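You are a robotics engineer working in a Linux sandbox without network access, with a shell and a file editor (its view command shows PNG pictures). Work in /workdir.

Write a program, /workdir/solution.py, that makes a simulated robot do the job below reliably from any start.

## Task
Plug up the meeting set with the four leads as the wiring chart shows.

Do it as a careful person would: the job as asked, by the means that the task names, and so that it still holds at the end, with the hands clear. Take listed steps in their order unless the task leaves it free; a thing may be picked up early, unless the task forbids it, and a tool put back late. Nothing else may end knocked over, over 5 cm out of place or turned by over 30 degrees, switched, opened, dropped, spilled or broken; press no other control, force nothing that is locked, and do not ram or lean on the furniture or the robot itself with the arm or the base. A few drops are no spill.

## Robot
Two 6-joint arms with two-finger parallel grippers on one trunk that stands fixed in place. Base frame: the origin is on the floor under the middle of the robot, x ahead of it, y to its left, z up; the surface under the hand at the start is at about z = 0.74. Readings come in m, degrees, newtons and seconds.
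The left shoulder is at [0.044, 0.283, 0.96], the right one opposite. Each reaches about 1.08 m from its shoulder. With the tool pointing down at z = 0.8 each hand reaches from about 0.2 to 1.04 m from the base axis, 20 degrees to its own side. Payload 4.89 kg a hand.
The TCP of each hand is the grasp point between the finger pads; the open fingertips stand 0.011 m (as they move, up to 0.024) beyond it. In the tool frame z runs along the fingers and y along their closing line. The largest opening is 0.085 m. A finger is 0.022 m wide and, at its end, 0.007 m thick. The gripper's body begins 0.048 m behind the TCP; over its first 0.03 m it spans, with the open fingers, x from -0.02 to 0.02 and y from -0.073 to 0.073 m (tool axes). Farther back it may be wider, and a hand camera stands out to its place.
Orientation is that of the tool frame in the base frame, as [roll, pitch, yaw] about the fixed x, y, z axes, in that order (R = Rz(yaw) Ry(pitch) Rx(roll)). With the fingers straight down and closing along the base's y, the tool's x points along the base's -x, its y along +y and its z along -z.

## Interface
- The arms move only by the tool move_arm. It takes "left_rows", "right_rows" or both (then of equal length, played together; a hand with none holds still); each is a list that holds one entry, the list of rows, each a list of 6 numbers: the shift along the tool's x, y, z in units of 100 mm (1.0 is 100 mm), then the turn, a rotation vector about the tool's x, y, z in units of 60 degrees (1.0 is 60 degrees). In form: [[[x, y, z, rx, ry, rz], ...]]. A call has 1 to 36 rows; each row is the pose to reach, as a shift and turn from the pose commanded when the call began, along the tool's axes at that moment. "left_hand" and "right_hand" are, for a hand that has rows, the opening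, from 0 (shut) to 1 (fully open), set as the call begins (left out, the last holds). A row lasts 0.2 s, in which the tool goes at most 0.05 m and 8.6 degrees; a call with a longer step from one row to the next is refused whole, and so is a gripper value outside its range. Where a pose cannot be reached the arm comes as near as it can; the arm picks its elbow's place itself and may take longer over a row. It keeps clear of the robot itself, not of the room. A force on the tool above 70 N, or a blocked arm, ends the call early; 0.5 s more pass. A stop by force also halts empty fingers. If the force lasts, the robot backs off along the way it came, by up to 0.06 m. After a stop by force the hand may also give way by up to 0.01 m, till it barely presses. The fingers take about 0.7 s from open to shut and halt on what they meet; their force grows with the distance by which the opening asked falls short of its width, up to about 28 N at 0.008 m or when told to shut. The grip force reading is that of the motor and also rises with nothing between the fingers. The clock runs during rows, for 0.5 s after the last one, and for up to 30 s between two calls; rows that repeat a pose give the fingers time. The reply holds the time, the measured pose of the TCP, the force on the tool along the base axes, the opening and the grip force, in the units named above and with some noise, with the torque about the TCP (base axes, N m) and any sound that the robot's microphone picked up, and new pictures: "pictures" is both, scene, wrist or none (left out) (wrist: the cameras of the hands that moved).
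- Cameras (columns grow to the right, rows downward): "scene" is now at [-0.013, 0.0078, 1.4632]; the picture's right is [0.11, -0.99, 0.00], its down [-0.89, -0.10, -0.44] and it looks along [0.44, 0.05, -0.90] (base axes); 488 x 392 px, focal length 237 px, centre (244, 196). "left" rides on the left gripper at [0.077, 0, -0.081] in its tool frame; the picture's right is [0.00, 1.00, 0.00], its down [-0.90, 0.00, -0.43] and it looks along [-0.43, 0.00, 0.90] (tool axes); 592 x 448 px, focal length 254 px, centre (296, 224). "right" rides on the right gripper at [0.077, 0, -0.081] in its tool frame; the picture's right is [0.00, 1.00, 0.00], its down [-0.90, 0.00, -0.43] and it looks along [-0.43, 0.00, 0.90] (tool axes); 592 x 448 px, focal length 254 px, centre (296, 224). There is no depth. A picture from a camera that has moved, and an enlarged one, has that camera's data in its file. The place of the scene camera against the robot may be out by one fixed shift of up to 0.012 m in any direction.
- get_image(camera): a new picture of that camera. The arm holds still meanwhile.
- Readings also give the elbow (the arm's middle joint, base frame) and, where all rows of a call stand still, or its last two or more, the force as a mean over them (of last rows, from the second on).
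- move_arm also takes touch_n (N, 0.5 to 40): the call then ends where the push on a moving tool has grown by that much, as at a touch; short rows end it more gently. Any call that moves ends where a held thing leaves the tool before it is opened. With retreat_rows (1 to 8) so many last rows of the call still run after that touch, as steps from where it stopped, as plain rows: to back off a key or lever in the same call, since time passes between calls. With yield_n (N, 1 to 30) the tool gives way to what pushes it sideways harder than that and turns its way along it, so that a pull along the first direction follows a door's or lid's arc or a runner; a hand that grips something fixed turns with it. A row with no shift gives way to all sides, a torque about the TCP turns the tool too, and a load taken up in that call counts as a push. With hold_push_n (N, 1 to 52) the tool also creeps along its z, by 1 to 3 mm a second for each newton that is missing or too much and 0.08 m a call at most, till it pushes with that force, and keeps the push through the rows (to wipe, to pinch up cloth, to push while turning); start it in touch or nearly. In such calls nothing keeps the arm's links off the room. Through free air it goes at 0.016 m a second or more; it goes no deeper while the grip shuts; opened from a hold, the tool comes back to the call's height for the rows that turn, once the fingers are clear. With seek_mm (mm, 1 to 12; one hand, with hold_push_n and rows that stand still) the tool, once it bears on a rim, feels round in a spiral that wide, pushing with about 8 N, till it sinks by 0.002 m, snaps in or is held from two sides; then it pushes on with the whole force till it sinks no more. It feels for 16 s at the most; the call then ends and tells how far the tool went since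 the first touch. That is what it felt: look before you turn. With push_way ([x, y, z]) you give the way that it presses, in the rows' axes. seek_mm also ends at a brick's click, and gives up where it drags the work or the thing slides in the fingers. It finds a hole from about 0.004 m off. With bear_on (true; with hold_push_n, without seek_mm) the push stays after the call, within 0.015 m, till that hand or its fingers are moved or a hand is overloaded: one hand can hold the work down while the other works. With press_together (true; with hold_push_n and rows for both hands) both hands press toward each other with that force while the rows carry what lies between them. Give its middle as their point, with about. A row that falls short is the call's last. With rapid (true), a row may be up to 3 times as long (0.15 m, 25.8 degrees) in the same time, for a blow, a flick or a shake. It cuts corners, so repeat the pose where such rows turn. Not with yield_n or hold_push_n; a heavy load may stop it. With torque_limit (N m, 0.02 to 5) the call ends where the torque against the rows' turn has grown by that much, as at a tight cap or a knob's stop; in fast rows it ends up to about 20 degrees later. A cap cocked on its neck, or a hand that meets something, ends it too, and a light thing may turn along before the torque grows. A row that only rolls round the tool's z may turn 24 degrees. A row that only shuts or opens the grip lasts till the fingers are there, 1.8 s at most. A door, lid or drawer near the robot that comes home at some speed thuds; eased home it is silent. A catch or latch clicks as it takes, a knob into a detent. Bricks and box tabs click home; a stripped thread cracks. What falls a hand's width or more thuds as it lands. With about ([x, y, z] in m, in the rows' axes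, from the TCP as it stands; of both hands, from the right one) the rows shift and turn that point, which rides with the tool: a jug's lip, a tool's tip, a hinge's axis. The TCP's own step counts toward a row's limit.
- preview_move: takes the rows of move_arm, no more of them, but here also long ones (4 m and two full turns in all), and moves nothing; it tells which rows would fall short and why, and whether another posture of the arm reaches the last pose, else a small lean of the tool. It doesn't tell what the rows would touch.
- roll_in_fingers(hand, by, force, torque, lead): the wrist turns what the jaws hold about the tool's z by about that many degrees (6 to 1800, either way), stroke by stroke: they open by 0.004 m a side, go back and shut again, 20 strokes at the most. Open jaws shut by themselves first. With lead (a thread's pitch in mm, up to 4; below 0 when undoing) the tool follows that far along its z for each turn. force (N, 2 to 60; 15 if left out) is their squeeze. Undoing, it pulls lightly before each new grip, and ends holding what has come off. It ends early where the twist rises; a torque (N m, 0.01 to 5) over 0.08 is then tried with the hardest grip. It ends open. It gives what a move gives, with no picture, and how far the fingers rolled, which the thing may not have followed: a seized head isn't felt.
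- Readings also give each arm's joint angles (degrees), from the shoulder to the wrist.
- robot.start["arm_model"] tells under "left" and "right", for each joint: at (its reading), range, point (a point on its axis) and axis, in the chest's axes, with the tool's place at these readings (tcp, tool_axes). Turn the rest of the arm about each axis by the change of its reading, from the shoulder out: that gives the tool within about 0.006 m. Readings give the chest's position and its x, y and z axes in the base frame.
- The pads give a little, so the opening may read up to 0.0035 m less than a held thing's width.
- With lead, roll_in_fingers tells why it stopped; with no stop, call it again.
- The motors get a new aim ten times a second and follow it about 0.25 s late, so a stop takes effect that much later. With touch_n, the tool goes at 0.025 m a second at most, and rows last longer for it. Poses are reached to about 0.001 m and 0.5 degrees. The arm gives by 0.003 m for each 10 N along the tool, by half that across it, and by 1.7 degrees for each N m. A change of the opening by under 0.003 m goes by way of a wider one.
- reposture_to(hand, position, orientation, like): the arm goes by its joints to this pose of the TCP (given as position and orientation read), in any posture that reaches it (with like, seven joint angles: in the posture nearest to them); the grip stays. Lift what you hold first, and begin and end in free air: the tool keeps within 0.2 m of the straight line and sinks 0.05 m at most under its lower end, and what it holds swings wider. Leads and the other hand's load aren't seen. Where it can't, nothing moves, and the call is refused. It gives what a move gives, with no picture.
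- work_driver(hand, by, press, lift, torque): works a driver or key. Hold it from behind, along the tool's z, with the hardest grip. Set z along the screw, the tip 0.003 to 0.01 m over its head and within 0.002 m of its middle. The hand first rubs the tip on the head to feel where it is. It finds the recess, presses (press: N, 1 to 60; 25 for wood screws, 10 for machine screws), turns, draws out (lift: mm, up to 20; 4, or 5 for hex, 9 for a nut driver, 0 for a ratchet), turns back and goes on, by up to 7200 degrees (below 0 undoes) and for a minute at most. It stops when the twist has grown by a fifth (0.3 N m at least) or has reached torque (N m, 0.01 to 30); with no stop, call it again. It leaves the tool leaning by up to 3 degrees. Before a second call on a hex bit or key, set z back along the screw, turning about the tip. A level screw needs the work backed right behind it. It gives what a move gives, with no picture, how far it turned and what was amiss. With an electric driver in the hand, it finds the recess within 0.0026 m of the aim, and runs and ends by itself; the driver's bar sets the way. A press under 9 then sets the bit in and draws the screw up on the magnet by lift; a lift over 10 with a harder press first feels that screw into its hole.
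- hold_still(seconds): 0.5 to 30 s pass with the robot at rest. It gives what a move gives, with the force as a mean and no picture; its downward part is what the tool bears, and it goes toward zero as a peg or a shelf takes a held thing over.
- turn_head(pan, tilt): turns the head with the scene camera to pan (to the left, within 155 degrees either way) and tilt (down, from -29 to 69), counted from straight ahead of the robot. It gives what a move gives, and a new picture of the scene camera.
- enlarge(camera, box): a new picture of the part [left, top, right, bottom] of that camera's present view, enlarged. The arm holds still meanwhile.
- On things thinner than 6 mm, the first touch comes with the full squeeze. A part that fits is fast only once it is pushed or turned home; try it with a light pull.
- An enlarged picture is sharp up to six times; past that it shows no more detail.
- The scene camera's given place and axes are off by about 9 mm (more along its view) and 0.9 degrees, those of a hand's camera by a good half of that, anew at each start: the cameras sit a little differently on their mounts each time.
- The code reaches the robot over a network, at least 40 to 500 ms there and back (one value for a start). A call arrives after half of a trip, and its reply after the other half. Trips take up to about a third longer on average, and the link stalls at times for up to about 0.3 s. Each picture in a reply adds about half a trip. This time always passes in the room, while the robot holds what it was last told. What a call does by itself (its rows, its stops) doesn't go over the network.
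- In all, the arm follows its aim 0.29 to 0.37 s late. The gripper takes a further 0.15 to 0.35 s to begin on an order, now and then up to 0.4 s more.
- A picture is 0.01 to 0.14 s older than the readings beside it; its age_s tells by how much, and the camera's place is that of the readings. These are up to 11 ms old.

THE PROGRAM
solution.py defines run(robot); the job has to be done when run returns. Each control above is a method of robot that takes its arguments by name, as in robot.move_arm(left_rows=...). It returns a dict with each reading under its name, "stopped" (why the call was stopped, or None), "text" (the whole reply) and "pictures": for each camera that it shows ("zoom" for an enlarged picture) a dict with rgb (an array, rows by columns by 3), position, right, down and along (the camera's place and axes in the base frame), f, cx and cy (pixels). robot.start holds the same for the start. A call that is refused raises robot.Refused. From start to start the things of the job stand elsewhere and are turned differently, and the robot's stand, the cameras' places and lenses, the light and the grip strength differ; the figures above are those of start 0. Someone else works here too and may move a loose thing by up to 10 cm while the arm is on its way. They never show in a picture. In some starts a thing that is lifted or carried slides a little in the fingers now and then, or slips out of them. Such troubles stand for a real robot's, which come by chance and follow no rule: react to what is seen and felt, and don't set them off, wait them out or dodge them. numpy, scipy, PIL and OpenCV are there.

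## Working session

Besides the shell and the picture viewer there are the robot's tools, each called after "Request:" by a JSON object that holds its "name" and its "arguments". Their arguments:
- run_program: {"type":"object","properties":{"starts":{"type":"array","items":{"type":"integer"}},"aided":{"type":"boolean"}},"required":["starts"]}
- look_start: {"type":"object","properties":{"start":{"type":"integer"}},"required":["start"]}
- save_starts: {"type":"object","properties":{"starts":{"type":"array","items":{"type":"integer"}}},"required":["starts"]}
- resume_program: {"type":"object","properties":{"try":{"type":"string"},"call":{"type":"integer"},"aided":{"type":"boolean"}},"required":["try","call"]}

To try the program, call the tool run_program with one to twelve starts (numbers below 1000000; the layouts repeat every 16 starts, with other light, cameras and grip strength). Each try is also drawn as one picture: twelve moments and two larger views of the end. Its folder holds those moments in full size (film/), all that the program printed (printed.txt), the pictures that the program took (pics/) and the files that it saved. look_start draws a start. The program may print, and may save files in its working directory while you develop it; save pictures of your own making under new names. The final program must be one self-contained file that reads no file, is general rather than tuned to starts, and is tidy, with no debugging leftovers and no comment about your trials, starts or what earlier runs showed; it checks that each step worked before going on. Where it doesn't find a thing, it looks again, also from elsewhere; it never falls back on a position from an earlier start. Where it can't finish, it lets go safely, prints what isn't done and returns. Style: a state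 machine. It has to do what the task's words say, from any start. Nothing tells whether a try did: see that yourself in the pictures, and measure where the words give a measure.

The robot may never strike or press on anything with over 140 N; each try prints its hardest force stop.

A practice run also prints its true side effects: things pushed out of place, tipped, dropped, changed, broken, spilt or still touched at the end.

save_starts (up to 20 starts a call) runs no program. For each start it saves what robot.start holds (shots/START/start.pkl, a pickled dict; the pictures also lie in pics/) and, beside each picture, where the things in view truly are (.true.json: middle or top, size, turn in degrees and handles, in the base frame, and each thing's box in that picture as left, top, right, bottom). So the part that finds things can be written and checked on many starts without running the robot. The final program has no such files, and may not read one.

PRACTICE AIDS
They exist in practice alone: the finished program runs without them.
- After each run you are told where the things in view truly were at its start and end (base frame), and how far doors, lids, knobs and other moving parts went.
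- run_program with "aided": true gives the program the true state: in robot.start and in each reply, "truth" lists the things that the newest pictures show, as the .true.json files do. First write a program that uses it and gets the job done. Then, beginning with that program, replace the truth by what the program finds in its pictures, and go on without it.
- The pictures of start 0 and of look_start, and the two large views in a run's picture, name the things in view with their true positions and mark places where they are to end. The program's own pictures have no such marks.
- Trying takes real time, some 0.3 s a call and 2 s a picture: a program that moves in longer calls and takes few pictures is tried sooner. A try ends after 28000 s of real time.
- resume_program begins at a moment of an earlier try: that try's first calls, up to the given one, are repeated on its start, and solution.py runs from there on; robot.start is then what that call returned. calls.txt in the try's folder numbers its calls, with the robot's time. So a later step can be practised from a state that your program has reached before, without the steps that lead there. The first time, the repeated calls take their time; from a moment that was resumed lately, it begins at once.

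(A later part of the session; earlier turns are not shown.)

```bash
cd /workdir && cat src/g_job.py
```

```text
# ---------------------------------------------------------------- the job

class State(Enum):
    FIND_SET = auto()
    CALIBRATE = auto()
    READ_CHART = auto()
    SURVEY = auto()
    LOOK_CLOSELY = auto()
    CHOOSE = auto()
    INSPECT = auto()
    GRASP = auto()
    CARRY = auto()
    ALIGN = auto()
    PUSH = auto()
    PRESS = auto()
    LAY_DOWN = auto()
    PINCH = auto()
    DRAW = auto()
    RELEASE = auto()
    RECOVER = auto()
    FINISH = auto()


class Job:
    """The state machine. Each state is the method of its name and gives the next state."""
    HEAD_POSES = ((0, 52), (12, 48), (-12, 56), (0, 42))
    # Yaw, lean, distance and place along the row for each look at the sockets.
    SOCKET_LOOKS = ((0, 20, 0.30, 0.0), (35, 15, 0.22, 0.05), (30, 35, 0.20, 0.0), (0, 35, 0.17, 0.0),
                    (-30, 35, 0.20, 0.0), (-35, 15, 0.22, -0.05), (0, 8, 0.20, 0.0))
    # Shift ahead, roll and dip: how a plug may lie otherwise than it seemed to.
    LIES = ((0.0, 0, 0), (0.006, 0, 0), (-0.006, 0, 0), (0.0, 0, 12), (0.0, 25, 0), (0.0, -25, 0), (0.0, 90, 0))
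    LEANS = (15.0, 8.0, 24.0, 0.0)
    # To the left and up: where a plug is aimed after each miss.
    SEARCH = ((0.0, 0.0), (0.0, 0.002), (0.0, -0.002), (0.0018, 0.0), (-0.0018, 0.0))
    MOST_ROUNDS = 45
    MOST_TROUBLES = 30

    def __init__(self, robot):
        self.rig = Rig(robot)
        self.row = None
        self.rows = {}
        self.desk = None
        self.plan = None
        self.held = None
        self.socket_row = None
        self.looked_closely = False
        self.in_doubt = False
        self.presses = Counter()
        self.rounds = 0
        self.troubles = 0

    def run(self):
        state = State.FIND_SET
        while state:
            try:
                state = getattr(self, state.name.lower())()
            except Trouble as trouble:
                print(f"{state.name.lower()}: {trouble}")
                self.troubles += 1
                if self.plan and state is not State.LAY_DOWN:
                    self.desk.note_setback(self.plan)
                state = State.LAY_DOWN if self.holds_plug() and state is not State.LAY_DOWN else State.RECOVER

    # -------- shared steps

    def above(self, pose):
        return pose.at_height(max(pose.place[2], (self.row.table if self.rows else NOMINAL_TABLE) + TRAVEL_HEIGHT))

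    def park(self, hands=HANDS):
        away = [hand for hand in hands if np.linalg.norm(self.rig.pose(hand).place - PARK[hand].place) > 0.02]
        if away:
            self.rig.move({hand: [self.above(self.rig.pose(hand)), PARK[hand]] for hand in away}, stride=0.045)

    def holds_plug(self):
        return self.held is not None and abs(self.rig.opening(self.plan.hand) - self.held[0].width) < 0.003

    def held_plug(self):
        plug, pose = self.held
        return plug.carried(pose, self.rig.pose(self.plan.hand))

    def measure_held(self, also=()):
        """See how the plug sits in the fingers. Gives the picture."""
        if not self.holds_plug():
            raise Trouble("the plug has slipped out")
        hand, guess = self.plan.hand, self.held_plug()
        view = self.rig.enlarge(hand, [*guess.surroundings(0.02), *also])
        plug, share = fit_plug(view, guess, np.array([0.004, 0.001, 0.004, 1.5, 15.0, 1.5]),
                               [(0.0, 0.0, dip) for dip in (0.0, -20.0, 20.0, -40.0, 40.0)], held=True)
        if share < 0.7:
            raise Trouble("the plug does not sit in the fingers as it should")
        self.held = plug, self.rig.pose(hand)
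        return view

    def hands_for(self, place):
        return HANDS if place[1] > 0.0 else HANDS[::-1]

    def can_take(self, plan, plug, play):
        """Whether the plan's hand, at its lean, can take this plug to the goal. Sets the grip."""
        row, end = self.rows[plan.hand], plan.end
        plan.grip = grip_on(plug, plan.lean, row, row.yaw + 70.0 * end.outward)
        held = between_fingers(plug, plan.grip)
        plan.run_up = self.desk.run_up(plug, plan.grip)
        path = [plan.grip, *carry_path(held, plan.grip, row, plan.goal, plan.run_up)]
        if plan.work is Work.SEAT:
            path.append(pose_that_brings(held, plan.grip, plug_at(row, end.socket, end.colour)))
        ends = plug.to_base(level_points([-TAIL, plug.nose - 0.012], [-0.003, 0.003]))
        return (self.desk.clear(ends, 0.0) and self.desk.fits(path, plug.width + 2 * play)
                and self.rig.reaches(plan.hand, [self.above(replace(plan.grip, lean=0.0)), *path, self.above(path[-1])]))

    def find_way(self, plan):
        """Fill in the hand and the poses of a plan. Tells whether there are any."""
        desk, end = self.desk, plan.end
        if plan.work is Work.FREE:
            for plan.hand in self.hands_for(plan.grip.place) if desk.fits([plan.grip, *plan.path], PINCH_OPENING) else ():
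                if self.rig.reaches(plan.hand, [self.above(plan.grip), plan.grip, *plan.path]):
                    return True
            return False
        if plan.work is Work.SEAT:
            plan.goal = plug_at(self.row, end.socket, end.colour, LOOK_GAP)
        ways = list(itertools.product(self.hands_for(end.plug.place + plan.goal.place), self.LEANS))
        first = desk.setbacks_at(end, end.plug.place) % len(ways)
        for plan.hand, plan.lean in ways[first:] + ways[:first]:
            if self.can_take(plan, end.plug, PLAY + 0.002):
                return True
        return False

    def shut_at_grip(self, leeway):
        """Come down to the plan's grip and shut the fingers. Gives their opening."""
        rig, plan = self.rig, self.plan
        rig.go(plan.hand, plan.grip, touch=7.0)
        if rig.pose(plan.hand).place[2] > plan.grip.place[2] + leeway:
            raise Trouble("something is under a finger")
        return rig.set_fingers(plan.hand, 0.0)

    def check_socket(self, socket):
        """Look from above whether a socket's plug is home. Gives a plan if it sits askew."""
        desk, hand = self.desk, "left" if SOCKET_PLACES[socket] > 0.0 else "right"
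        home = plug_at(self.rows[hand], socket, desk.wiring[socket])
        view = self.rig.enlarge(hand, home.surroundings(0.025))
        plug, share = fit_plug(view, home, np.array([0.005, 0.001, 0.0007, 1.0, 1.5, 1.5]))
        out, aside, low = (home.place - plug.place) @ home.axes
        askew = abs(wrap(plug.angles[0] - home.angles[0])) > 5.0
        if share > 0.8 and max(abs(aside), abs(low)) < 0.004 and out < 0.012:
            desk.seated.add(socket)
        if socket in desk.seated and share > 0.7 and (askew or out > 0.0028) and self.presses[socket] < 2:
            grip = grip_on(replace(home, place=home.along(-out)), self.LEANS[0], self.row, self.row.yaw)
            return Plan(Work.PRESS, End(home.colour, socket, plug), grip, hand=hand)
        if share < 0.2 or (share > 0.5 and out > 0.0028):
            desk.seated.discard(socket)
        return None

    # -------- getting to know the place

    def find_set(self):
        self.park()
        height = NOMINAL_TABLE + SOCKET_HEIGHT
        self.rig.turn_head(*self.HEAD_POSES[self.troubles % len(self.HEAD_POSES)])
        self.rig.fault["scene"], self.rows = np.zeros(7), {}
        view = self.rig.enlarge("scene", box_corners([0.38, -0.5, height], [0.8, 0.42, height]))
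        self.row = find_row(view, (0.35, -0.3), (0.8, 0.2), height, np.arange(-15.0, 15.1, 0.75))
        if not self.row:
            raise Trouble("the devices are not to be seen")
        return State.CALIBRATE

    def calibrate(self):
        rig, rows = self.rig, {}
        for hand in HANDS:
            row, pictures = self.row, []
            for yaw, lean, distance, along in self.SOCKET_LOOKS:
                target = row.to_base([0.0, (along + 0.015 * (self.troubles % 3)) * SIDE[hand], 0.0])
                rig.go(hand, aim(target, row.yaw + yaw * SIDE[hand], lean, distance), rest=2, look=True)
                pictures.append(rig.latest[hand])
                if len(pictures) == 1:
                    row = find_row(rig.view(hand), row.origin[:2] - 0.05, row.origin[:2] + 0.05, row.origin[2],
                                   row.yaw + np.arange(-4.0, 4.1, 1.0)) or row
            result = calibrate(pictures, row)
            if not result:
                raise Trouble("the pictures of the sockets do not agree")
            rig.fault[hand], rows[hand] = result
            self.park()
        true = Row(np.mean([row.origin for row in rows.values()], 0), np.mean([row.yaw for row in rows.values()]))
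        scene, swing = rig.view("scene"), true.axes @ self.row.axes.T
        shift = true.origin + swing @ (scene.place - self.row.origin) - scene.place
        rig.fault["scene"] = np.array([*shift @ scene.axes, *Rotation.from_matrix(swing).as_rotvec() @ scene.axes, 0.0])
        self.row, self.rows = true, rows
        return State.READ_CHART

    def read_chart(self):
        behind_row = self.row.to_base([[0.1, 0.38, 0.0], [0.1, -0.38, 0.0], [0.25, 0.38, 0.25], [0.25, -0.38, 0.25],
                                       [0.42, 0.0, 0.25]])
        wiring = read_chart(self.rig.enlarge("scene", behind_row), self.row)
        for hand in HANDS:
            if not wiring:
                self.rig.go(hand, aim(self.row.to_base([0.17, 0.0, 0.13]), self.row.yaw, 10.0, 0.36), rest=2, look=True)
                wiring = read_chart(self.rig.view(hand), self.row)
                self.park()
        if not wiring:
            raise Trouble("the chart cannot be read")
        self.desk = Desk(self.row, wiring)
        return State.SURVEY

    # -------- seeing what is left to do

    def halves(self):
        """The corners of the left and the right half of the table before the devices."""
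        return [self.row.to_base(box_corners([-0.30, -0.03 * SIDE[hand], -SOCKET_HEIGHT], [0.0, 0.38 * SIDE[hand], 0.01]))
                for hand in HANDS]

    def survey(self):
        self.plan = None
        self.in_doubt |= self.rig.heard("pop")
        if self.in_doubt or len(self.desk.seated) == len(self.desk.wiring):
            return State.LOOK_CLOSELY
        self.park()
        self.desk.update([self.rig.enlarge("scene", half) for half in self.halves()])
        self.looked_closely = False
        return State.CHOOSE

    def look_closely(self):
        self.plan = None
        self.park()
        aside = 0.17 + 0.025 * (self.troubles % 3)
        self.rig.move({hand: [Pose(self.row.to_base([-0.05, aside * SIDE[hand], 0.26]), self.row.yaw, -10.0)]
                       for hand in HANDS}, stride=0.045, rest=2)
        self.plan = next(filter(None, map(self.check_socket, range(len(SOCKET_PLACES)))), None)
        self.in_doubt = self.plan is not None
        if self.plan:
            return State.PRESS
        if len(self.desk.seated) == len(self.desk.wiring):
            return State.FINISH
        self.desk.update([self.rig.enlarge(hand, half) for hand, half in zip(HANDS, self.halves())])
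        self.looked_closely = True
        self.park()
        return State.CHOOSE

    def choose(self):
        plans = itertools.chain(self.desk.easy_plans(), self.desk.hard_plans() if self.looked_closely else ())
        self.plan = next(filter(self.find_way, plans), None)
        if not self.plan and not self.looked_closely:
            return State.LOOK_CLOSELY
        if not self.plan:
            raise Trouble("no loose end can be taken")
        self.rounds += 1
        if self.rounds > self.MOST_ROUNDS:
            return State.FINISH
        return State.PINCH if self.plan.work is Work.FREE else State.INSPECT

    # -------- taking a plug home

    def inspect(self):
        rig, plan, desk = self.rig, self.plan, self.desk
        hand, row, guess = plan.hand, self.rows[plan.hand], plan.end.plug
        rig.go(hand, self.above(replace(plan.grip, lean=0.0)), opening=guess.width + 2 * PLAY, stride=0.045, rest=2)
        view = rig.enlarge(hand, guess.surroundings(0.04))
        middle = row.to_local(guess.place)[:2]
        table = TableMap([view], row, middle - 0.07, middle + 0.07)
        near = [plug for plug in table.plugs(guess.colour, desk.seated_plugs())
                if np.linalg.norm(plug.place - guess.place) < 0.025]
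        if not near:
            raise Trouble("the plug is not where it was")
        plug, _ = fit_plug(view, near[0], np.array([0.01, 0.01, 0.002, 8.0, 2.0, 20.0]), self.LIES[:3])
        beside, over = crowding(plug, table, PLAY)
        if beside > 0.33 or over > 0.06:
            raise Trouble("another lead is in the fingers' way")
        if abs(wrap(plug.angles[0] - guess.angles[0])) > 60.0 or not self.can_take(plan, plug, PLAY):
            raise Trouble("the plug cannot be taken as it lies")
        rig.go(hand, plan.grip.shifted(0.045 * UP), rest=2)
        plug, share = fit_plug(rig.enlarge(hand, plug.surroundings(0.028)), plug,
                               np.array([0.005, 0.005, 0.003, 15.0, 10.0, 10.0]), self.LIES)
        if share < 0.5:
            raise Trouble("the plug does not show clearly")
        if abs(plug.angles[2]) > 40.0:
            raise Trouble("the plug lies on its side")
        plan.end.plug, plan.grip = plug, grip_on(plug, plan.lean, row, plan.grip.yaw)
        return State.GRASP

    def grasp(self):
        rig, plan = self.rig, self.plan
        hand, plug = plan.hand, plan.end.plug
        rig.go(hand, plan.grip.shifted(0.018 * UP), rest=0)
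        width = self.shut_at_grip(0.0045)
        if abs(width - plug.width) > 0.0018:
            raise Trouble(f"the fingers shut to {width * 1000:.1f} mm")
        self.held = between_fingers(plug, rig.pose(hand)), rig.pose(hand)
        return State.CARRY if plan.work is Work.SEAT else State.LAY_DOWN

    def carry(self):
        rig, plan = self.rig, self.plan
        hand, row = plan.hand, self.rows[plan.hand]
        goal = plug_at(row, plan.end.socket, plan.end.colour, LOOK_GAP)
        rig.go(hand, *carry_path(self.held_plug(), rig.pose(hand), row, goal, plan.run_up), stride=0.02, rest=2)
        return State.ALIGN

    def align(self):
        rig, plan = self.rig, self.plan
        hand, row, socket, colour = plan.hand, self.rows[plan.hand], plan.end.socket, plan.end.colour
        for _ in range(4):
            place = row.sockets()[socket]
            view = self.measure_held(also=place + box_corners(np.full(3, -0.01), np.full(3, 0.01)))
            ready, home = (pose_that_brings(*self.held, plug_at(row, socket, colour, gap)) for gap in (LOOK_GAP, None))
            if not -5.0 < home.lean < 42.0 or not self.desk.fits([ready, home], self.held[0].width + 0.006):
                raise Trouble("the plug has moved too far in the fingers")
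            if np.abs(ready.angles - rig.pose(hand).angles).max() < 5.0:
                seen = measure_socket(view, row, place)
                shift = seen[0] - place if seen and np.linalg.norm(seen[0] - place) < 0.0035 else 0.0
                self.socket_row = Row(row.origin + shift + row.axes[:, 1:] @ self.SEARCH[plan.misses], row.yaw)
                return State.PUSH
            rig.go(hand, ready, stride=0.01, rest=2)
        raise Trouble("the plug keeps turning in the fingers")

    def push(self):
        rig, plan = self.rig, self.plan
        hand, ahead = plan.hand, self.row.axes[:, 0]
        back, ready, home = (pose_that_brings(*self.held, plug_at(self.socket_row, plan.end.socket, plan.end.colour, gap))
                             for gap in (LOOK_GAP, PUSH_GAP, None))
        rig.settle(hand, ready)
        rig.heard("snap")
        rig.go(hand, rig.pose(hand).shifted((home.place - rig.pose(hand).place) @ ahead * ahead + 0.012 * ahead),
               stride=0.003, touch=20.0)
        if rig.heard("snap"):
            self.desk.seated.add(plan.end.socket)
            return State.RELEASE
        rig.go(hand, back, stride=0.01, rest=2)
        plan.misses += 1
        if plan.misses == len(self.SEARCH):
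            raise Trouble("the plug does not go home")
        return State.ALIGN

    def press(self):
        rig, plan = self.rig, self.plan
        self.presses[plan.end.socket] += 1
        self.park()
        rig.go(plan.hand, self.above(plan.grip), plan.grip.shifted(0.02 * UP), opening=plan.end.plug.width + 4 * PLAY)
        if abs(self.shut_at_grip(0.003) - plan.end.plug.width) > 0.003:
            raise Trouble("the fingers did not get the plug")
        rig.go(plan.hand, rig.pose(plan.hand).shifted(0.02 * self.row.axes[:, 0]), stride=0.003, touch=20.0)
        return State.RELEASE

    # -------- moving a plug to a better place

    def lay_down(self):
        rig, plan = self.rig, self.plan
        hand, row, start = plan.hand, self.rows[plan.hand], self.rig.pose(plan.hand)
        self.desk.moves[plan.end.socket] += 1
        plug = between_fingers(plan.end.plug, plan.grip).carried(plan.grip, start)
        others = (spot for spot, _ in self.desk.free_spots(plan.end, plug.place))
        for spot in itertools.chain([plan.goal] if plan.work is Work.SET_ASIDE else [], others):
            path = carry_path(plug, start, row, spot)
            if self.desk.fits(path[-2:], plug.width + 2 * PLAY) and rig.reaches(hand, path):
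                rig.go(hand, *path[:-1], path[-1].shifted(0.02 * UP), stride=0.02)
                rig.go(hand, path[-1].shifted(0.0005 * UP), touch=6.0)
                return State.RELEASE
        raise Trouble("there is no free place in reach")

    def pinch(self):
        rig, plan = self.rig, self.plan
        self.desk.moves[plan.end.socket] += 1
        rig.go(plan.hand, self.above(plan.grip), plan.grip.shifted(0.02 * UP), opening=PINCH_OPENING)
        if not 0.001 < self.shut_at_grip(0.003) < 2.6 * CABLE_RADIUS:
            raise Trouble("the fingers did not get the cable alone")
        return State.DRAW

    def draw(self):
        rig, plan = self.rig, self.plan
        rig.go(plan.hand, *plan.path[:-1], plan.path[-1].shifted(0.015 * UP), stride=0.012)
        rig.go(plan.hand, plan.path[-1], touch=6.0)
        return State.RELEASE

    # -------- letting go

    def release(self):
        rig, hand = self.rig, self.plan.hand
        self.held = None
        rig.set_fingers(hand, rig.opening(hand) + 0.009)
        rig.go(hand, rig.pose(hand).shifted(0.03 * UP - 0.004 * self.row.axes[:, 0]), stride=0.015, rest=0)
        return State.SURVEY

    def recover(self):
        """Let go, and bring both hands back by any way."""
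        rig, self.held, self.plan = self.rig, None, None
        for hand in HANDS:
            with suppress(Trouble):
                if rig.reading[hand + "_finger_force"] > 5.0:
                    rig.set_fingers(hand, rig.opening(hand) + 0.009)
                self.park([hand])
                continue
            with suppress(Trouble):
                rig.go(hand, self.above(rig.pose(hand)))
            with suppress(Trouble):
                rig.reposture(hand, PARK[hand])
        if self.troubles >= self.MOST_TROUBLES:
            return State.FINISH
        return State.SURVEY if self.desk else State.FIND_SET

    def finish(self):
        with suppress(Trouble):
            self.park()
        missing = [name for k, name in enumerate(SOCKET_NAMES) if not self.desk or k not in self.desk.seated]
        print("Not done: no plug is home in " + ", ".join(missing) + "." if missing else "All eight plugs are home.")


def run(robot):
    Job(robot).run()
```

```bash
cd /workdir && cat src/a_head.py src/b_rig.py
```

```text
"""Plug up the meeting set: four leads, eight sockets, as the wiring chart shows.

Lengths are in metres and angles in degrees unless a name says otherwise.
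"""
import itertools
from collections import Counter
from contextlib import suppress
from dataclasses import dataclass, replace
from enum import Enum, auto
from functools import cache

import cv2
import numpy as np
from scipy import ndimage
from scipy.optimize import least_squares
from scipy.spatial.transform import Rotation
from scipy.special import ndtr

# ---------------------------------------------------------------- the robot

HANDS = ("left", "right")
SIDE = {"left": 1.0, "right": -1.0}
UP = np.array([0.0, 0.0, 1.0])
FULL_OPENING = 0.085
FINGER_REACH = 0.0245          # from the TCP to the ends of nearly shut fingers
FINGER_HALF_WIDTH = 0.011
WRIST_BEHIND = 0.242           # from the TCP back to the middle of the wrist
CAMERA_ON_TOOL = np.array([0.077, 0.0, -0.081])
CAMERA_AXES_ON_TOOL = np.array([[0.0, -0.9027, -0.4303], [1.0, 0.0, 0.0], [0.0, -0.4303, 0.9027]])
NOMINAL_TABLE = 0.74

# ---------------------------------------------------------------- the meeting set

SOCKET_HEIGHT = 0.032          # above the table
# Along the row of devices from the middle of the hub, from left to right.
SOCKET_PLACES = np.array([0.275, 0.170, 0.072, 0.024, -0.024, -0.072, -0.155, -0.267])
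SOCKET_NAMES = ("network box", "speaker", "hub port 1", "hub port 2", "hub port 3", "hub port 4",
                "camera", "screen")
COLOURS = ("blue", "yellow", "red", "green")


class Trouble(Exception):
    """A step did not work."""


# ---------------------------------------------------------------- geometry

def turn(axis, degrees):
    return Rotation.from_euler(axis, degrees, degrees=True).as_matrix()


def wrap(degrees):
    return (degrees + 180.0) % 360.0 - 180.0


def heading(degrees):
    return np.array([np.cos(np.radians(degrees)), np.sin(np.radians(degrees)), 0.0 * degrees])


TOOL_DOWN = np.diag([-1.0, 1.0, -1.0])


@dataclass(frozen=True)
class Pose:
    """A pose of the tool. At yaw 0 its camera is on the robot's side and looks ahead; a lean
    takes the wrist back toward that side; a roll tips the closing line out of the level."""
    place: np.ndarray
    yaw: float = 0.0
    lean: float = 0.0
    roll: float = 0.0

    @property
    def axes(self):
        return turn("z", self.yaw) @ turn("x", self.roll) @ turn("y", -self.lean) @ TOOL_DOWN

    @property
    def angles(self):
        return np.array([self.yaw, self.lean, self.roll])

    def shifted(self, by):
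        return replace(self, place=self.place + by)

    def at_height(self, z):
        return replace(self, place=np.array([self.place[0], self.place[1], z]))

    def steps_to(self, other, stride, swing):
        """Even steps, no longer than these, that end at another pose."""
        shift, twist = other.place - self.place, other.angles - self.angles
        count = int(np.ceil(max(1.0, np.linalg.norm(shift) / stride, np.abs(twist).sum() / swing)))
        return [Pose(self.place + shift * k / count, *(self.angles + twist * k / count)) for k in range(1, count + 1)]

    @staticmethod
    def from_axes(place, axes, near_yaw):
        yaw, roll, pitch = Rotation.from_matrix(axes @ TOOL_DOWN).as_euler("ZXY", degrees=True)
        return Pose(np.array(place, float), near_yaw + wrap(yaw - near_yaw), -pitch, roll)


class View:
    """A picture with its camera. `fault` is the camera's error in its own axes: shift (3),
    turn in radians (3) and share of the focal length."""

    def __init__(self, picture, fault=np.zeros(7)):
        self.picture = picture
        self.rgb = np.asarray(picture["rgb"])
        left, _, right = np.linalg.svd(np.stack([picture[k] for k in ("right", "down", "along")], 1))
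        axes = left @ right
        self.place = np.asarray(picture["position"]) + axes @ fault[:3]
        self.axes = axes @ Rotation.from_rotvec(fault[3:6]).as_matrix()
        self.focal = picture["f"] * (1.0 + fault[6])
        self.centre = np.array([picture["cx"], picture["cy"]], float)
        self.size = np.array(self.rgb.shape[1::-1])

    def project(self, points):
        local = (np.asarray(points) - self.place) @ self.axes
        return self.centre + self.focal * local[..., :2] / np.maximum(local[..., 2:], 1e-4)

    def ray(self, pixels):
        flat = (np.asarray(pixels, float) - self.centre) / self.focal
        return np.concatenate([flat, np.ones_like(flat[..., :1])], -1) @ self.axes.T

    def on_level(self, pixels, z):
        ray = self.ray(pixels)
        return self.place + ray * (z - self.place[2]) / ray[..., 2:]

    def margin(self, pixels):
        """How far these pixels lie inside the picture."""
        return np.minimum(pixels, self.size - pixels).min(-1)

    def sample(self, image, pixels):
        """The values of an image of this view at a two-dimensional array of pixel places."""
        grid = np.clip(pixels - 0.5, -1e4, 1e4).astype(np.float32)
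        return cv2.remap(image, grid[..., 0], grid[..., 1], cv2.INTER_LINEAR, borderMode=cv2.BORDER_REPLICATE)

    def box_round(self, points):
        """The box, of the picture's own shape, to enlarge so that it holds these points."""
        pixels = self.project(points).reshape(-1, 2)
        low, high = pixels.min(0), pixels.max(0)
        half = self.size / 2 * np.clip(((high - low) / self.size).max(), 1 / 6, 1.0)
        middle = np.clip((low + high) / 2, half, self.size - half)
        return [float(v) for v in (*(middle - half), *(middle + half))]


def box_corners(low, high):
    return np.array(list(itertools.product(*zip(low, high))), float)


@dataclass(frozen=True)
class Row:
    """The frame of the devices: the origin is on the hub's face amid its sockets, x runs into
    the faces and y to the left."""
    origin: np.ndarray
    yaw: float

    @property
    def axes(self):
        return turn("z", self.yaw)

    @property
    def table(self):
        return self.origin[2] - SOCKET_HEIGHT

    def to_base(self, local):
        return self.origin + np.asarray(local, float) @ self.axes.T

    def to_local(self, points):
        return (np.asarray(points) - self.origin) @ self.axes

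    def sockets(self):
        return self.to_base(np.outer(SOCKET_PLACES, [0.0, 1.0, 0.0]))


# ---------------------------------------------------------------- arms and cameras

class Rig:
    """The robot's controls, in poses of the base frame."""

    def __init__(self, robot):
        self.robot = robot
        self.reading = robot.start
        self.yaw = dict.fromkeys(HANDS, 0.0)
        self.fault = {camera: np.zeros(7) for camera in (*HANDS, "scene")}
        self.latest = dict(robot.start["pictures"])
        self.sounds = []

    def call(self, control, **arguments):
        try:
            reply = getattr(self.robot, control)(**arguments)
        except self.robot.Refused as refusal:
            raise Trouble(f"{control} was refused: {refusal}") from refusal
        self.latest.update(reply.get("pictures") or {})
        self.sounds += [line for line in reply["text"].splitlines() if line.startswith("heard")]
        return reply

    def heard(self, sound):
        """Whether this sound has come since it was last asked about."""
        before = len(self.sounds)
        self.sounds = [line for line in self.sounds if sound not in line]
        return len(self.sounds) < before

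    def pose(self, hand):
        axes = Rotation.from_euler("xyz", self.reading[hand + "_orientation"], degrees=True).as_matrix()
        return Pose.from_axes(self.reading[hand + "_position"], axes, self.yaw[hand])

    def opening(self, hand):
        return self.reading[hand + "_gripper_width"]

    def stretch(self, hand, pose):
        """The level way from an arm's upright first axis to its wrist."""
        axis = self.robot.start["arm_model"][hand]["point"][0]
        return (pose.place - WRIST_BEHIND * pose.axes[:, 2] - axis) * [1.0, 1.0, 0.0]

    def steps(self, hand, start, poses, stride, swing):
        """Short steps through the poses that keep the wrist away from the arm's own axis."""
        steps = [start]
        for goal in poses:
            start = steps[-1]
            least = min(0.33, *(np.linalg.norm(self.stretch(hand, end)) for end in (start, goal)))
            for step in start.steps_to(goal, 0.95 * stride, swing):
                way = self.stretch(hand, step)
                steps += steps[-1].steps_to(step.shifted(way * max(0.0, least / np.linalg.norm(way) - 1.0)), stride, swing + 0.1)
        return steps[1:]

    def rows(self, hand, poses):
        start = self.pose(hand)
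        shifts = [start.axes.T @ (pose.place - start.place) * 10.0 for pose in poses]
        twists = [Rotation.from_matrix(start.axes.T @ pose.axes).as_rotvec(degrees=True) / 60.0 for pose in poses]
        return [np.hstack([shifts, twists]).tolist()]

    def move(self, paths, stride=0.04, rest=1, opening=None, look=False, touch=None):
        """Lead each hand in `paths` through its poses. Tells whether a touch ended the move."""
        steps = {hand: self.steps(hand, self.pose(hand), poses, stride, 8.0) for hand, poses in paths.items()}
        count = max(map(len, steps.values())) + rest
        steps = {hand: poses + poses[-1:] * (count - len(poses)) for hand, poses in steps.items()}
        wide_turn = any(np.ptp([pose.yaw for pose in poses]) > 150.0 for poses in steps.values())
        for part in np.array_split(np.arange(count), np.ceil(count / (20 if wide_turn else 32))):
            parts = {hand: self.pose(hand).steps_to(poses[part[0]], 0.048, 8.5) + poses[part[0] + 1:part[-1] + 1]
                     for hand, poses in steps.items()}
            longest = max(map(len, parts.values()))
            arguments = {hand + "_rows": self.rows(hand, poses + poses[-1:] * (longest - len(poses)))
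                         for hand, poses in parts.items()}
            if opening is not None:
                arguments.update({hand + "_hand": opening / FULL_OPENING for hand in paths})
            if look and part[-1] == count - 1:
                arguments["pictures"] = "wrist"
            if touch:
                arguments["touch_n"] = touch
            self.reading = self.call("move_arm", **arguments)
            for hand, poses in parts.items():
                self.yaw[hand] = poses[len(poses) // 2].yaw
                self.yaw[hand] = self.pose(hand).yaw
            stopped = self.reading["stopped"]
            if stopped and touch and "as was asked" in stopped:
                return True
            if stopped or "out of reach" in self.reading["text"]:
                raise Trouble(stopped or "the arm fell short")
        return False

    def go(self, hand, *poses, **options):
        return self.move({hand: list(poses)}, **options)

    def settle(self, hand, pose):
        """Go to a pose and take out what the arm stays short of it."""
        for _ in range(3):
            self.go(hand, pose, stride=0.01)
            if np.linalg.norm(self.pose(hand).place - pose.place) < 0.0009:
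                return

    def set_fingers(self, hand, opening):
        """Open or shut the fingers, and wait till they stand. Gives the opening."""
        for _ in range(3):
            self.go(hand, self.pose(hand), opening=opening, rest=3)
            if abs(self.opening(hand) - opening) < 0.002 or self.reading[hand + "_finger_force"] > 10.0:
                break
        return self.opening(hand)

    def reaches(self, hand, poses):
        if not all(0.30 < np.linalg.norm(self.stretch(hand, pose)) < 0.87 for pose in poses):
            return False
        steps = self.steps(hand, self.pose(hand), poses, 0.12, 45.0)
        try:
            return "fall short" not in self.call("preview_move", **{hand + "_rows": self.rows(hand, steps)})["text"]
        except Trouble:
            return False

    def reposture(self, hand, pose):
        """Go by the joints, to a posture like the one at the start."""
        self.reading = self.call("reposture_to", hand=hand, position=pose.place.tolist(),
                                 orientation=Rotation.from_matrix(pose.axes).as_euler("xyz", degrees=True).tolist(),
                                 like=list(self.robot.start[hand + "_joint angles"]))
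        self.yaw[hand] = pose.yaw

    def turn_head(self, pan, tilt):
        self.reading = self.call("turn_head", pan=pan, tilt=tilt)

    def view(self, camera):
        """The picture that the last looking move or head turn brought."""
        return View(self.latest[camera], self.fault[camera])

    def enlarge(self, camera, points):
        """An enlarged picture of these points of the base frame."""
        picture = self.latest[camera]
        if camera in HANDS:
            pose = self.pose(camera)
            right, down, along = (pose.axes @ CAMERA_AXES_ON_TOOL).T
            picture = {**picture, "right": right, "down": down, "along": along,
                       "position": pose.place + pose.axes @ CAMERA_ON_TOOL}
        box = View(picture, self.fault[camera]).box_round(points)
        return View(self.call("enlarge", camera=camera, box=box)["pictures"]["zoom"], self.fault[camera])
```

```bash
cd /workdir && cat src/c_set.py src/d_plugs.py src/e_chart.py; cat dev/brief.sh
```

```text
# ---------------------------------------------------------------- seeing the devices

def level_grid(low, high, z, step):
    """Points of a level plane; the array's rows run along x and its columns along y."""
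    x, y = np.meshgrid(np.arange(low[0], high[0], step), np.arange(low[1], high[1], step), indexing="ij")
    return np.stack([x, y, np.full_like(x, z)], -1)


def grey_of(view):
    return view.rgb.astype(np.float32).mean(2)


def find_row(view, low, high, height, yaws):
    """The row of devices whose hub lies between `low` and `high`, found by the pattern of
    its eight dark sockets, or None."""
    step, spare = 0.001, np.array([0.10, 0.31])
    corner = np.asarray(low) - spare
    best, best_score = None, 0.0
    for z in height + np.array([-0.012, -0.006, 0.0, 0.006, 0.012]):
        grid = level_grid(corner, np.asarray(high) + spare, z, step)
        pixels = view.project(grid)
        level = cv2.blur(view.sample(grey_of(view), pixels), (5, 2))
        flanks = [np.roll(level, shift, (0, 1)) for shift in ((0, 13), (0, -13), (11, 0), (11, 8), (11, -8))]
        around = np.min(flanks, 0)
        middle = np.maximum(np.roll(level, 2, 1), np.roll(level, -2, 1))
        dash = np.clip((around - middle) / (around + 15.0), 0.0, 0.4) * (view.margin(pixels) > 0)
        dash = cv2.blur(cv2.dilate(dash.astype(np.float32), np.ones((4, 5), np.uint8)), (3, 3))
        edge, count = np.round(spare / step).astype(int), np.round((np.asarray(high) - low) / step).astype(int)
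        for yaw in yaws:
            starts = edge + np.round(np.outer(SOCKET_PLACES, heading(yaw + 90.0)[:2]) / step).astype(int)
            each = np.stack([dash[i:i + count[0], j:j + count[1]] for i, j in starts])
            score = np.sqrt(each).mean(0)
            i, j = np.unravel_index(score.argmax(), score.shape)
            if score[i, j] > best_score and np.sum(each[:, i, j] > 0.08) >= 7:
                best_score = score[i, j]
                best = Row(view.on_level(pixels[edge[0] + i, edge[1] + j], height), float(yaw))
    return best if best_score > 0.38 else None


def measure_socket(view, row, near, half_width=0.021, half_height=0.014):
    """The middle of the dark opening near a point of the devices' faces and its width and
    height, or None."""
    step = 0.00025
    y, z = np.meshgrid(np.arange(-half_width, half_width, step), np.arange(-half_height, half_height, step))
    patch = near + np.stack([np.zeros_like(y), y, z], -1) @ row.axes.T
    pixels = view.project(patch)
    sight = row.axes.T @ (near - view.place)
    if sight[0] < 0.4 * np.linalg.norm(sight) or view.margin(view.project(near)) < 12:
        return None
    face = cv2.GaussianBlur(view.sample(grey_of(view), pixels), (0, 0), 1.0)
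    light = cv2.morphologyEx(face, cv2.MORPH_CLOSE, np.ones((45, 75), np.uint8))
    shade = face / (light + 1.0)
    darkest = np.percentile(shade, 2.5)
    if darkest > 0.7:
        return None
    count, labels, stats, _ = cv2.connectedComponentsWithStats((shade < (darkest + 0.92) / 2).astype(np.uint8))
    found = []
    for label in range(1, count):
        left, top, wide, high, area = stats[label]
        inside = left > 0 and top > 0 and left + wide < y.shape[1] and top + high < y.shape[0]
        if inside and 0.0095 < wide * step < 0.019 and 0.0035 < high * step < 0.012 and area > 0.72 * wide * high:
            blob = labels == label
            found.append((patch[blob].mean(0), np.sqrt(12.0) * np.array([y[blob].std(), z[blob].std()])))
    return min(found, key=lambda item: np.linalg.norm(item[0] - near), default=None)


FAULT_SPREAD = np.array([0.006, 0.006, 0.006, 0.012, 0.012, 0.012, 0.01])


def calibrate(pictures, row):
    """A hand camera's error and the row's true frame, from pictures of the sockets taken from
    several sides. Gives None if the pictures do not agree on them."""
    fault = np.zeros(7)
    for sweep in range(3):
        sightings = []
        for picture in pictures:
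            view = View(picture, fault)
            found = {k: measure_socket(view, row, place) for k, place in enumerate(row.sockets())}
            found = {k: item[0] for k, item in found.items() if item}
            if len(found) >= 2:
                sightings.append((picture, list(found), view.project(list(found.values()))))
        if len(sightings) < 4:
            return None

        def misses(values):
            sockets = Row(values[7:10], values[10]).sockets()
            errors = [(View(picture, values[:7]).project(sockets[ks]) - pixels).ravel() / 0.25
                      for picture, ks, pixels in sightings]
            return np.concatenate([*errors, values[:7] / FAULT_SPREAD])

        fit = least_squares(misses, [*fault, *row.origin, row.yaw], loss="soft_l1" if sweep == 0 else "cauchy",
                            x_scale=[*FAULT_SPREAD, 0.005, 0.005, 0.005, 1.0])
        fault, row = fit.x[:7], Row(fit.x[7:10], float(fit.x[10]))
    agreeing = np.abs(fit.fun[:-7]) < 2.5
    if agreeing.sum() < 44 or agreeing.mean() < 0.8:
        return None
    return fault, row


# ---------------------------------------------------------------- seeing the leads

BODY_LENGTH = 0.030
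BODY_ROUNDING = 0.002
BOOT_LENGTH = 0.010
BOOT_RADII = (0.00425, 0.00305)
TAIL = BODY_LENGTH / 2 + BOOT_LENGTH     # from the middle of the body to the bare cable
CABLE_RADIUS = 0.0024
CABLE_LENGTH = 0.33
LINKS = 44                               # in the chain of points that stands for a cable
# Width and height of a plug's coloured body, and the length of its metal tip.
PLUG_SIZES = {"blue": (0.015, 0.013, 0.013), "yellow": (0.017, 0.011, 0.009),
              "red": (0.017, 0.011, 0.009), "green": (0.021, 0.012, 0.009)}


@dataclass(frozen=True)
class Plug:
    """A plug: the middle of its body, and its axes (to the tip, across the broad side, up)."""
    colour: str
    place: np.ndarray
    axes: np.ndarray

    @property
    def half(self):
        return np.array([BODY_LENGTH, *PLUG_SIZES[self.colour][:2]]) / 2

    @property
    def width(self):
        return PLUG_SIZES[self.colour][0]

    @property
    def nose(self):
        """From the middle of the body to the end of the tip."""
        return BODY_LENGTH / 2 + PLUG_SIZES[self.colour][2]

    @property
    def angles(self):
        """Heading, dip of the tip, and roll."""
        yaw, dip, roll = Rotation.from_matrix(self.axes).as_euler("ZYX", degrees=True)
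        return np.array([yaw, dip, wrap(2 * roll) / 2])

    def to_base(self, local):
        return self.place + np.asarray(local, float) @ self.axes.T

    def along(self, distance):
        return self.place + distance * self.axes[:, 0]

    def changed(self, by):
        """Shifted and turned (in radians) in its own axes."""
        return Plug(self.colour, self.to_base(by[:3]), self.axes @ Rotation.from_rotvec(by[3:]).as_matrix())

    def carried(self, start, end):
        """Where it is once the tool that holds it has gone from one pose to another."""
        swing = end.axes @ start.axes.T
        return Plug(self.colour, end.place + swing @ (self.place - start.place), swing @ self.axes)

    def surroundings(self, reach):
        return self.place + box_corners(-np.full(3, reach), np.full(3, reach))


def tint_of(view, colour):
    """How much each pixel has a lead's colour: about 1 on the lead and 0 on grey things."""
    rgb = cv2.GaussianBlur(view.rgb.astype(np.float32), (0, 0), 0.7)
    pale = rgb.min(2)
    r, g, b = np.moveaxis(rgb / (np.median(rgb[pale >= np.percentile(pale, 70)], 0) + 1.0), 2, 0)
    excess = {"blue": np.minimum(b - g, b - r) / 0.42,
              "yellow": (np.minimum(r, g) - b - 0.7 * np.maximum(g - r, 0) - 0.09) / 0.46,
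              "red": np.minimum(r - g, r - b) / 0.54,
              "green": np.minimum(g - r, 1.4 * (g - b)) / 0.48}[colour]
    return np.clip(excess / (np.maximum(np.maximum(r, g), b) + 0.1), 0.0, 1.0).astype(np.float32)


def distance_to_segment(points, start, end):
    span = end - start
    share = np.clip((points - start) @ span / max(span @ span, 1e-12), 0.0, 1.0)
    return np.linalg.norm(points - start - share[..., None] * span, axis=-1)


def rings(*pairs):
    """Points on circles about a plug's axis, each given by its place along it and its radius."""
    angles = np.linspace(0.0, 2 * np.pi, 24, endpoint=False)
    return np.array([[x, radius * np.cos(a), radius * np.sin(a)] for x, radius in pairs for a in angles])


BALL = rings(*((np.sin(a), np.cos(a)) for a in np.radians(np.arange(-90, 91, 22.5))))


def rim_of(plug, view, points):
    """The outline in a view of a convex part of a plug, in the plug's axes: points along it,
    their outward directions, and a test for points that the part hides or backs."""
    hull = points[cv2.convexHull(view.project(plug.to_base(points)).astype(np.float32), returnPoints=False)[:, 0]]
    eye = (view.place - plug.place) @ plug.axes
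    spans = np.roll(hull, -1, 0) - hull
    normals = np.cross(hull - eye, spans)
    lengths = np.linalg.norm(normals, axis=1) + 1e-15
    normals *= (np.sign(normals @ (eye - points.mean(0))) / lengths)[:, None]
    way = np.concatenate([[0.0], np.cumsum(lengths)]) / np.linalg.norm(eye)
    side, share = np.divmod(np.interp(np.arange(0.0003, way[-1], 0.0006), way, np.arange(len(way))), 1.0)
    side = side.astype(int)
    return (hull[side] + share[:, None] * spans[side], normals[side],
            lambda others: np.all((others - eye) @ normals.T < 0.0003, axis=1))


def outline_of(plug, view, held):
    """Points of a plug's body and boot, in its own axes, that make its outline in a view, and
    for each the picture's step for a metre outward. Held, the pads hide its upper sides."""
    rear = -BODY_LENGTH / 2
    corners = box_corners(BODY_ROUNDING - plug.half, plug.half - BODY_ROUNDING)
    body, body_out, in_body = rim_of(plug, view, (corners[:, None] + BODY_ROUNDING * BALL).reshape(-1, 3))
    boot, boot_out, in_boot = rim_of(plug, view, rings((rear, BOOT_RADII[0]), (rear - BOOT_LENGTH, BOOT_RADII[1])))
    *_, in_cable = rim_of(plug, view, rings((rear - BOOT_LENGTH, CABLE_RADIUS), (rear - 0.03, 0.004)))
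    by_pads = (np.abs(body[:, 1]) > plug.width / 2 - 0.003) & ((body[:, 2] > -0.002) | (body[:, 0] > -0.0128))
    on_body = ~in_boot(body) & ~in_cable(body) & ~(held & by_pads)
    on_boot = ~in_body(boot) & ~in_cable(boot)
    points = np.concatenate([body[on_body], boot[on_boot]])
    outward = np.concatenate([body_out[on_body], boot_out[on_boot]])
    return points, (view.project(plug.to_base(points + 0.001 * outward)) - view.project(plug.to_base(points))) / 0.001


def edges_of(plug, view, tint, others, reach, held):
    """The outline's points at which the colour ends within `reach`, their outward steps, the
    pixels where it ends, and the number of points tried. Points under other leads are left out."""
    points, steps = outline_of(plug, view, held)
    pixels = view.project(plug.to_base(points))
    offsets = np.linspace(-reach, reach, 41)
    profiles = view.sample(tint, pixels[:, None] + offsets[:, None] * steps[:, None])
    level = np.maximum(0.5 * (profiles.max(1) + profiles.min(1)), 0.4)
    falls = (profiles[:, :-1] >= level[:, None]) & (profiles[:, 1:] < level[:, None])
    nearest = np.where(falls, np.abs(offsets[:-1]), np.inf).argmin(1)
    each = np.arange(len(points))
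    inner, outer = profiles[each, nearest], profiles[each, nearest + 1]
    offset = offsets[nearest] + (offsets[1] - offsets[0]) * (inner - level) / np.maximum(inner - outer, 1e-6)
    ends = pixels + offset[:, None] * steps
    hidden = (view.sample(others, np.stack([pixels, ends + 0.0006 * steps])) > 0.45) & (not held)
    found = falls[each, nearest] & (np.ptp(profiles, axis=1) > 0.3) & (view.margin(pixels) > 3) & ~hidden[1]
    return points[found], steps[found], ends[found], len(points) - 0.6 * np.sum(hidden.any(0) & ~found)


def fit_plug(view, guess, spread, starts=((0.0, 0.0, 0.0),), held=False):
    """The pose at which a plug's outline lies best on its colour's edge, and the share of the
    outline that does. `spread` tells how far it may be from the guess: three shifts and three
    turns in its own axes. The search begins at each shift ahead, roll and dip in `starts`.
    A seventh unknown is how far the fingers' shade draws the colour's edge inward."""
    spread = np.array([*spread[:3], *np.radians(spread[3:]), 0.0003 if held else 0.00001])
    tint = tint_of(view, guess.colour)
    others = np.max([tint_of(view, colour) for colour in COLOURS if colour != guess.colour], 0)

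    def gaps(change, points, steps, pixels, _):
        offsets = view.project(guess.changed(change[:6]).to_base(points)) - pixels
        return np.sum(offsets * steps, 1) / np.sum(steps ** 2, 1) - change[6]

    def misses(change, edges, scale):
        off = gaps(change, *edges) / scale
        return np.concatenate([np.sign(off) * np.sqrt(np.log1p(off ** 2)), change / spread])

    def fitted(change):
        for reach in (0.006, 0.004, 0.003, 0.002, 0.0012, 0.0012):
            edges = edges_of(guess.changed(change[:6]), view, tint, others, reach, held)
            change = least_squares(misses, change, x_scale=spread, max_nfev=6, args=(edges, reach / 5)).x
        return guess.changed(change[:6]), np.exp(-(gaps(change, *edges) / 0.0005) ** 2).sum() / edges[3]

    best = guess, 0.0
    for ahead, roll, dip in starts:
        if best[1] < 0.94:
            plug, share = fitted(np.array([ahead, 0.0, 0.0, np.radians(roll), np.radians(dip), 0.0, 0.0]))
            best = (plug, share) if share > best[1] + 0.03 else best
    return best


def lying(colour, place, yaw, row):
    """A plug that lies flat on the table under a point."""
    return Plug(colour, np.array([*place[:2], row.table + PLUG_SIZES[colour][1] / 2]), turn("z", yaw))


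def level_points(along, across):
    return np.array(list(itertools.product(along, across, [0.0])))


class TableMap:
    """The leads' colours on the table before the devices, seen from above in the row's frame."""
    STEP = 0.001

    def __init__(self, views, row, low=(-0.36, -0.42), high=(0.02, 0.42)):
        self.views, self.row, self.low = views, row, np.array(low)
        self.level = row.table + 0.006
        self.points = row.to_base(level_grid(low, high, self.level - row.origin[2], self.STEP))
        self.tints = {colour: np.zeros(self.points.shape[:2], np.float32) for colour in COLOURS}
        best = np.zeros(self.points.shape[:2])
        for view in views:
            pixels = view.project(self.points)
            margin = view.margin(pixels)
            for colour, tint in self.tints.items():
                tint[margin > best] = view.sample(tint_of(view, colour), pixels)[margin > best]
            best = np.maximum(best, margin)
        self.others = {but: np.max([self.tints[colour] for colour in COLOURS if colour != but], 0)
                       for but in (*COLOURS, None)}

    def at(self, image, points):
        cells = (self.row.to_local(points)[..., :2] - self.low) / self.STEP
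        return ndimage.map_coordinates(image, np.moveaxis(cells, -1, 0), order=1, mode="constant")

    def shows_at(self, point):
        """Where the map shows a point that is above the table."""
        view = max(self.views, key=lambda view: view.margin(view.project(point)))
        return view.on_level(view.project(point), self.level)

    def cover(self, points, but=None):
        """The share of these points that leads lie on, but for the lead of one colour."""
        return float(np.mean(self.at(self.others[but], points) > 0.45))

    def covers(self, colour, cable):
        """Whether the lead of this colour shows on top of a cable."""
        return self.at(self.tints[colour], np.linspace(cable[:-1], cable[1:], 5)).max() > 0.55

    def plugs(self, colour, besides):
        """What looks like a plug of this colour, the likeliest first, besides the known ones."""
        known = [self.shows_at(plug.place) for plug in besides if plug.colour == colour]
        bridged = cv2.morphologyEx(self.tints[colour], cv2.MORPH_CLOSE, cv2.getStructuringElement(cv2.MORPH_ELLIPSE, (9, 9)))
        tint = np.maximum(self.tints[colour], np.minimum(bridged, self.others[colour]))
        width = PLUG_SIZES[colour][0]
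        thick = cv2.distanceTransform((tint > 0.45).astype(np.uint8), cv2.DIST_L2, 5) * self.STEP
        labels, count = ndimage.label(thick > 0.0046)
        broad = cv2.dilate((thick > 0.017).astype(np.uint8), np.ones((61, 61), np.uint8)) > 0
        body = level_points(np.linspace(-0.013, 0.013, 7), np.linspace(0.002 - width / 2, width / 2 - 0.002, 4))
        boot = level_points(np.linspace(-0.028, -0.020, 4), [-0.001, 0.001])
        beside = level_points(np.linspace(-0.012, 0.012, 5), [-0.005 - width / 2, 0.005 + width / 2])
        shoulders = level_points([-0.021, -0.024], [-0.008, 0.008])
        ahead = level_points([0.020, 0.023, 0.026], [-0.005, 0.0, 0.005])
        cables = [np.array([[-TAIL - way, bend * way ** 2 / 2, 0.0] for way in (0.012, 0.020, 0.028)])
                  for bend in np.linspace(-24.0, 24.0, 7)]
        yaws = np.arange(0.0, 360.0, 7.5)
        turns = np.array([turn("z", yaw) for yaw in yaws])
        found = []
        for label in range(1, count + 1):
            core = (labels == label) & ~broad
            if core.sum() < 12:
                continue
            middles = self.points[core][::max(2, core.sum() // 100)]
            shares = [self.at(tint, middles[:, None, None] + np.einsum("yij,pj->ypi", turns, part)).mean(-1)
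                      for part in (body, boot, beside, shoulders, ahead, *cables)]
            score = np.tensordot([1.0, 0.3, -0.6, -0.3, -0.4], shares[:5], 1) + 0.4 * np.max(shares[5:], 0)
            for _ in range(2):
                i, k = np.unravel_index(score.argmax(), score.shape)
                if score[i, k] > 0.75 and all(np.linalg.norm(middles[i] - place) > 0.018 for place in known):
                    found.append((score[i, k], lying(colour, middles[i], yaws[k], self.row)))
                ends = middles[i] + np.outer([-0.025, 0.015], turns[k][:, 0])
                score[distance_to_segment(middles, *ends) < 0.011] = 0.0
        return [plug for _, plug in sorted(found, key=lambda item: -item[0])]

    def cable_from(self, plug):
        """Points a link apart along the cable that leaves a plug, as far as it is long."""
        gain = np.maximum(cv2.GaussianBlur(self.tints[plug.colour], (0, 0), 1.5), 0.2 * self.others[plug.colour])
        bends = np.radians(np.arange(-27.0, 28.0, 9.0))
        paths = self.shows_at(plug.along(-TAIL))[None, None]
        ways, scores = np.radians([plug.angles[0] + 180.0]), np.zeros(1)
        for _ in range(LINKS):
            ways = (ways[:, None] + bends).ravel()
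            links = CABLE_LENGTH / LINKS * np.stack([np.cos(ways), np.sin(ways), 0.0 * ways], 1)
            paths = np.repeat(paths, len(bends), 0)
            ends = paths[:, -1] + links
            scores = (scores[:, None] - 1.2 * bends ** 2).ravel() + self.at(gain, ends) + self.at(gain, ends - links / 2)
            order = np.argsort(-scores)
            cells = np.round(np.column_stack([ends[order, :2] / 0.002, ways[order] / 0.15]))
            keep = order[np.sort(np.unique(cells, axis=0, return_index=True)[1])[:400]]
            paths, ways, scores = np.concatenate([paths[keep], ends[keep, None]], 1), ways[keep], scores[keep]
        return paths[0]


# ---------------------------------------------------------------- reading the chart

def read_chart(view, row):
    """The lead's colour for each socket, or None. The chart draws the devices in the order in
    which they stand, so a line across its eight upright strokes meets the colours in turn."""
    pixels = np.stack(np.meshgrid(np.arange(view.size[0]), np.arange(view.size[1])), -1) + 0.5
    beyond_row = row.to_local(view.on_level(pixels, row.table))[..., 0] > 0.08
    strokes = np.stack([cv2.morphologyEx(tint_of(view, colour), cv2.MORPH_TOPHAT, np.ones((1, 21), np.uint8))
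                        for colour in COLOURS]) * beyond_row
    colour_at = np.where(strokes.max(0) > 0.3, strokes.argmax(0) + 1, 0).astype(np.uint8)
    pale = view.rgb.min(2)
    paper = pale > 0.6 * np.percentile(pale, 90)
    columns = np.arange(view.size[0])
    votes = Counter()
    for slope, level in itertools.product(np.arange(-0.3, 0.31, 0.05), range(0, view.size[1], 2)):
        rows = np.clip(np.round(level + slope * (columns - view.size[0] / 2)).astype(int), 0, view.size[1] - 1)
        line = colour_at[rows, columns]
        starts = np.flatnonzero((line[1:] != line[:-1]) & (line[1:] > 0)) + 1
        for first in range(len(starts) - 7):
            met = starts[first:first + 8]
            twice_each = np.all(np.bincount(line[met], minlength=5)[1:] == 2)
            evenly = np.diff(met).max() < 3.5 * np.diff(met).min()
            if twice_each and evenly and paper[rows, columns][met[0]:met[-1]].mean() > 0.6:
                votes[tuple(COLOURS[k - 1] for k in line[met])] += 1
    if not votes:
        return None
    wiring, count = votes.most_common(1)[0]
    if count < 10 or count < 0.7 * sum(votes.values()):
        return None
    upright = view.axes[:, 0] @ row.axes[:, 1] < 0.0
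    return wiring if upright else wiring[::-1]


#!/bin/bash
for d in "$@"; do echo "== $d: $(grep -E '^  plan|!!|MISS|  END|Traceback|Error|STOP|pop|thud' $d/log.txt | awk '
/^  plan/ {printf "%s%s%s%s ", ($3=="SEAT"?"":$3 ":"), substr($5,1,1), $4, ($0 ~ /run-up/ ? "^" : ""); next}
/!!/ {sub(/^ *!! */,""); printf "[%s] ", $0; next}
/MISS/ {printf "MISS "; next}
/END/ {printf "| %s", $0; next}
/pop/ {printf "POP(%s) ", $1; next}
/thud/ {printf "THUD(%s) ", $1; next}
{printf "{%s} ", substr($0,1,150)}')"; done
```

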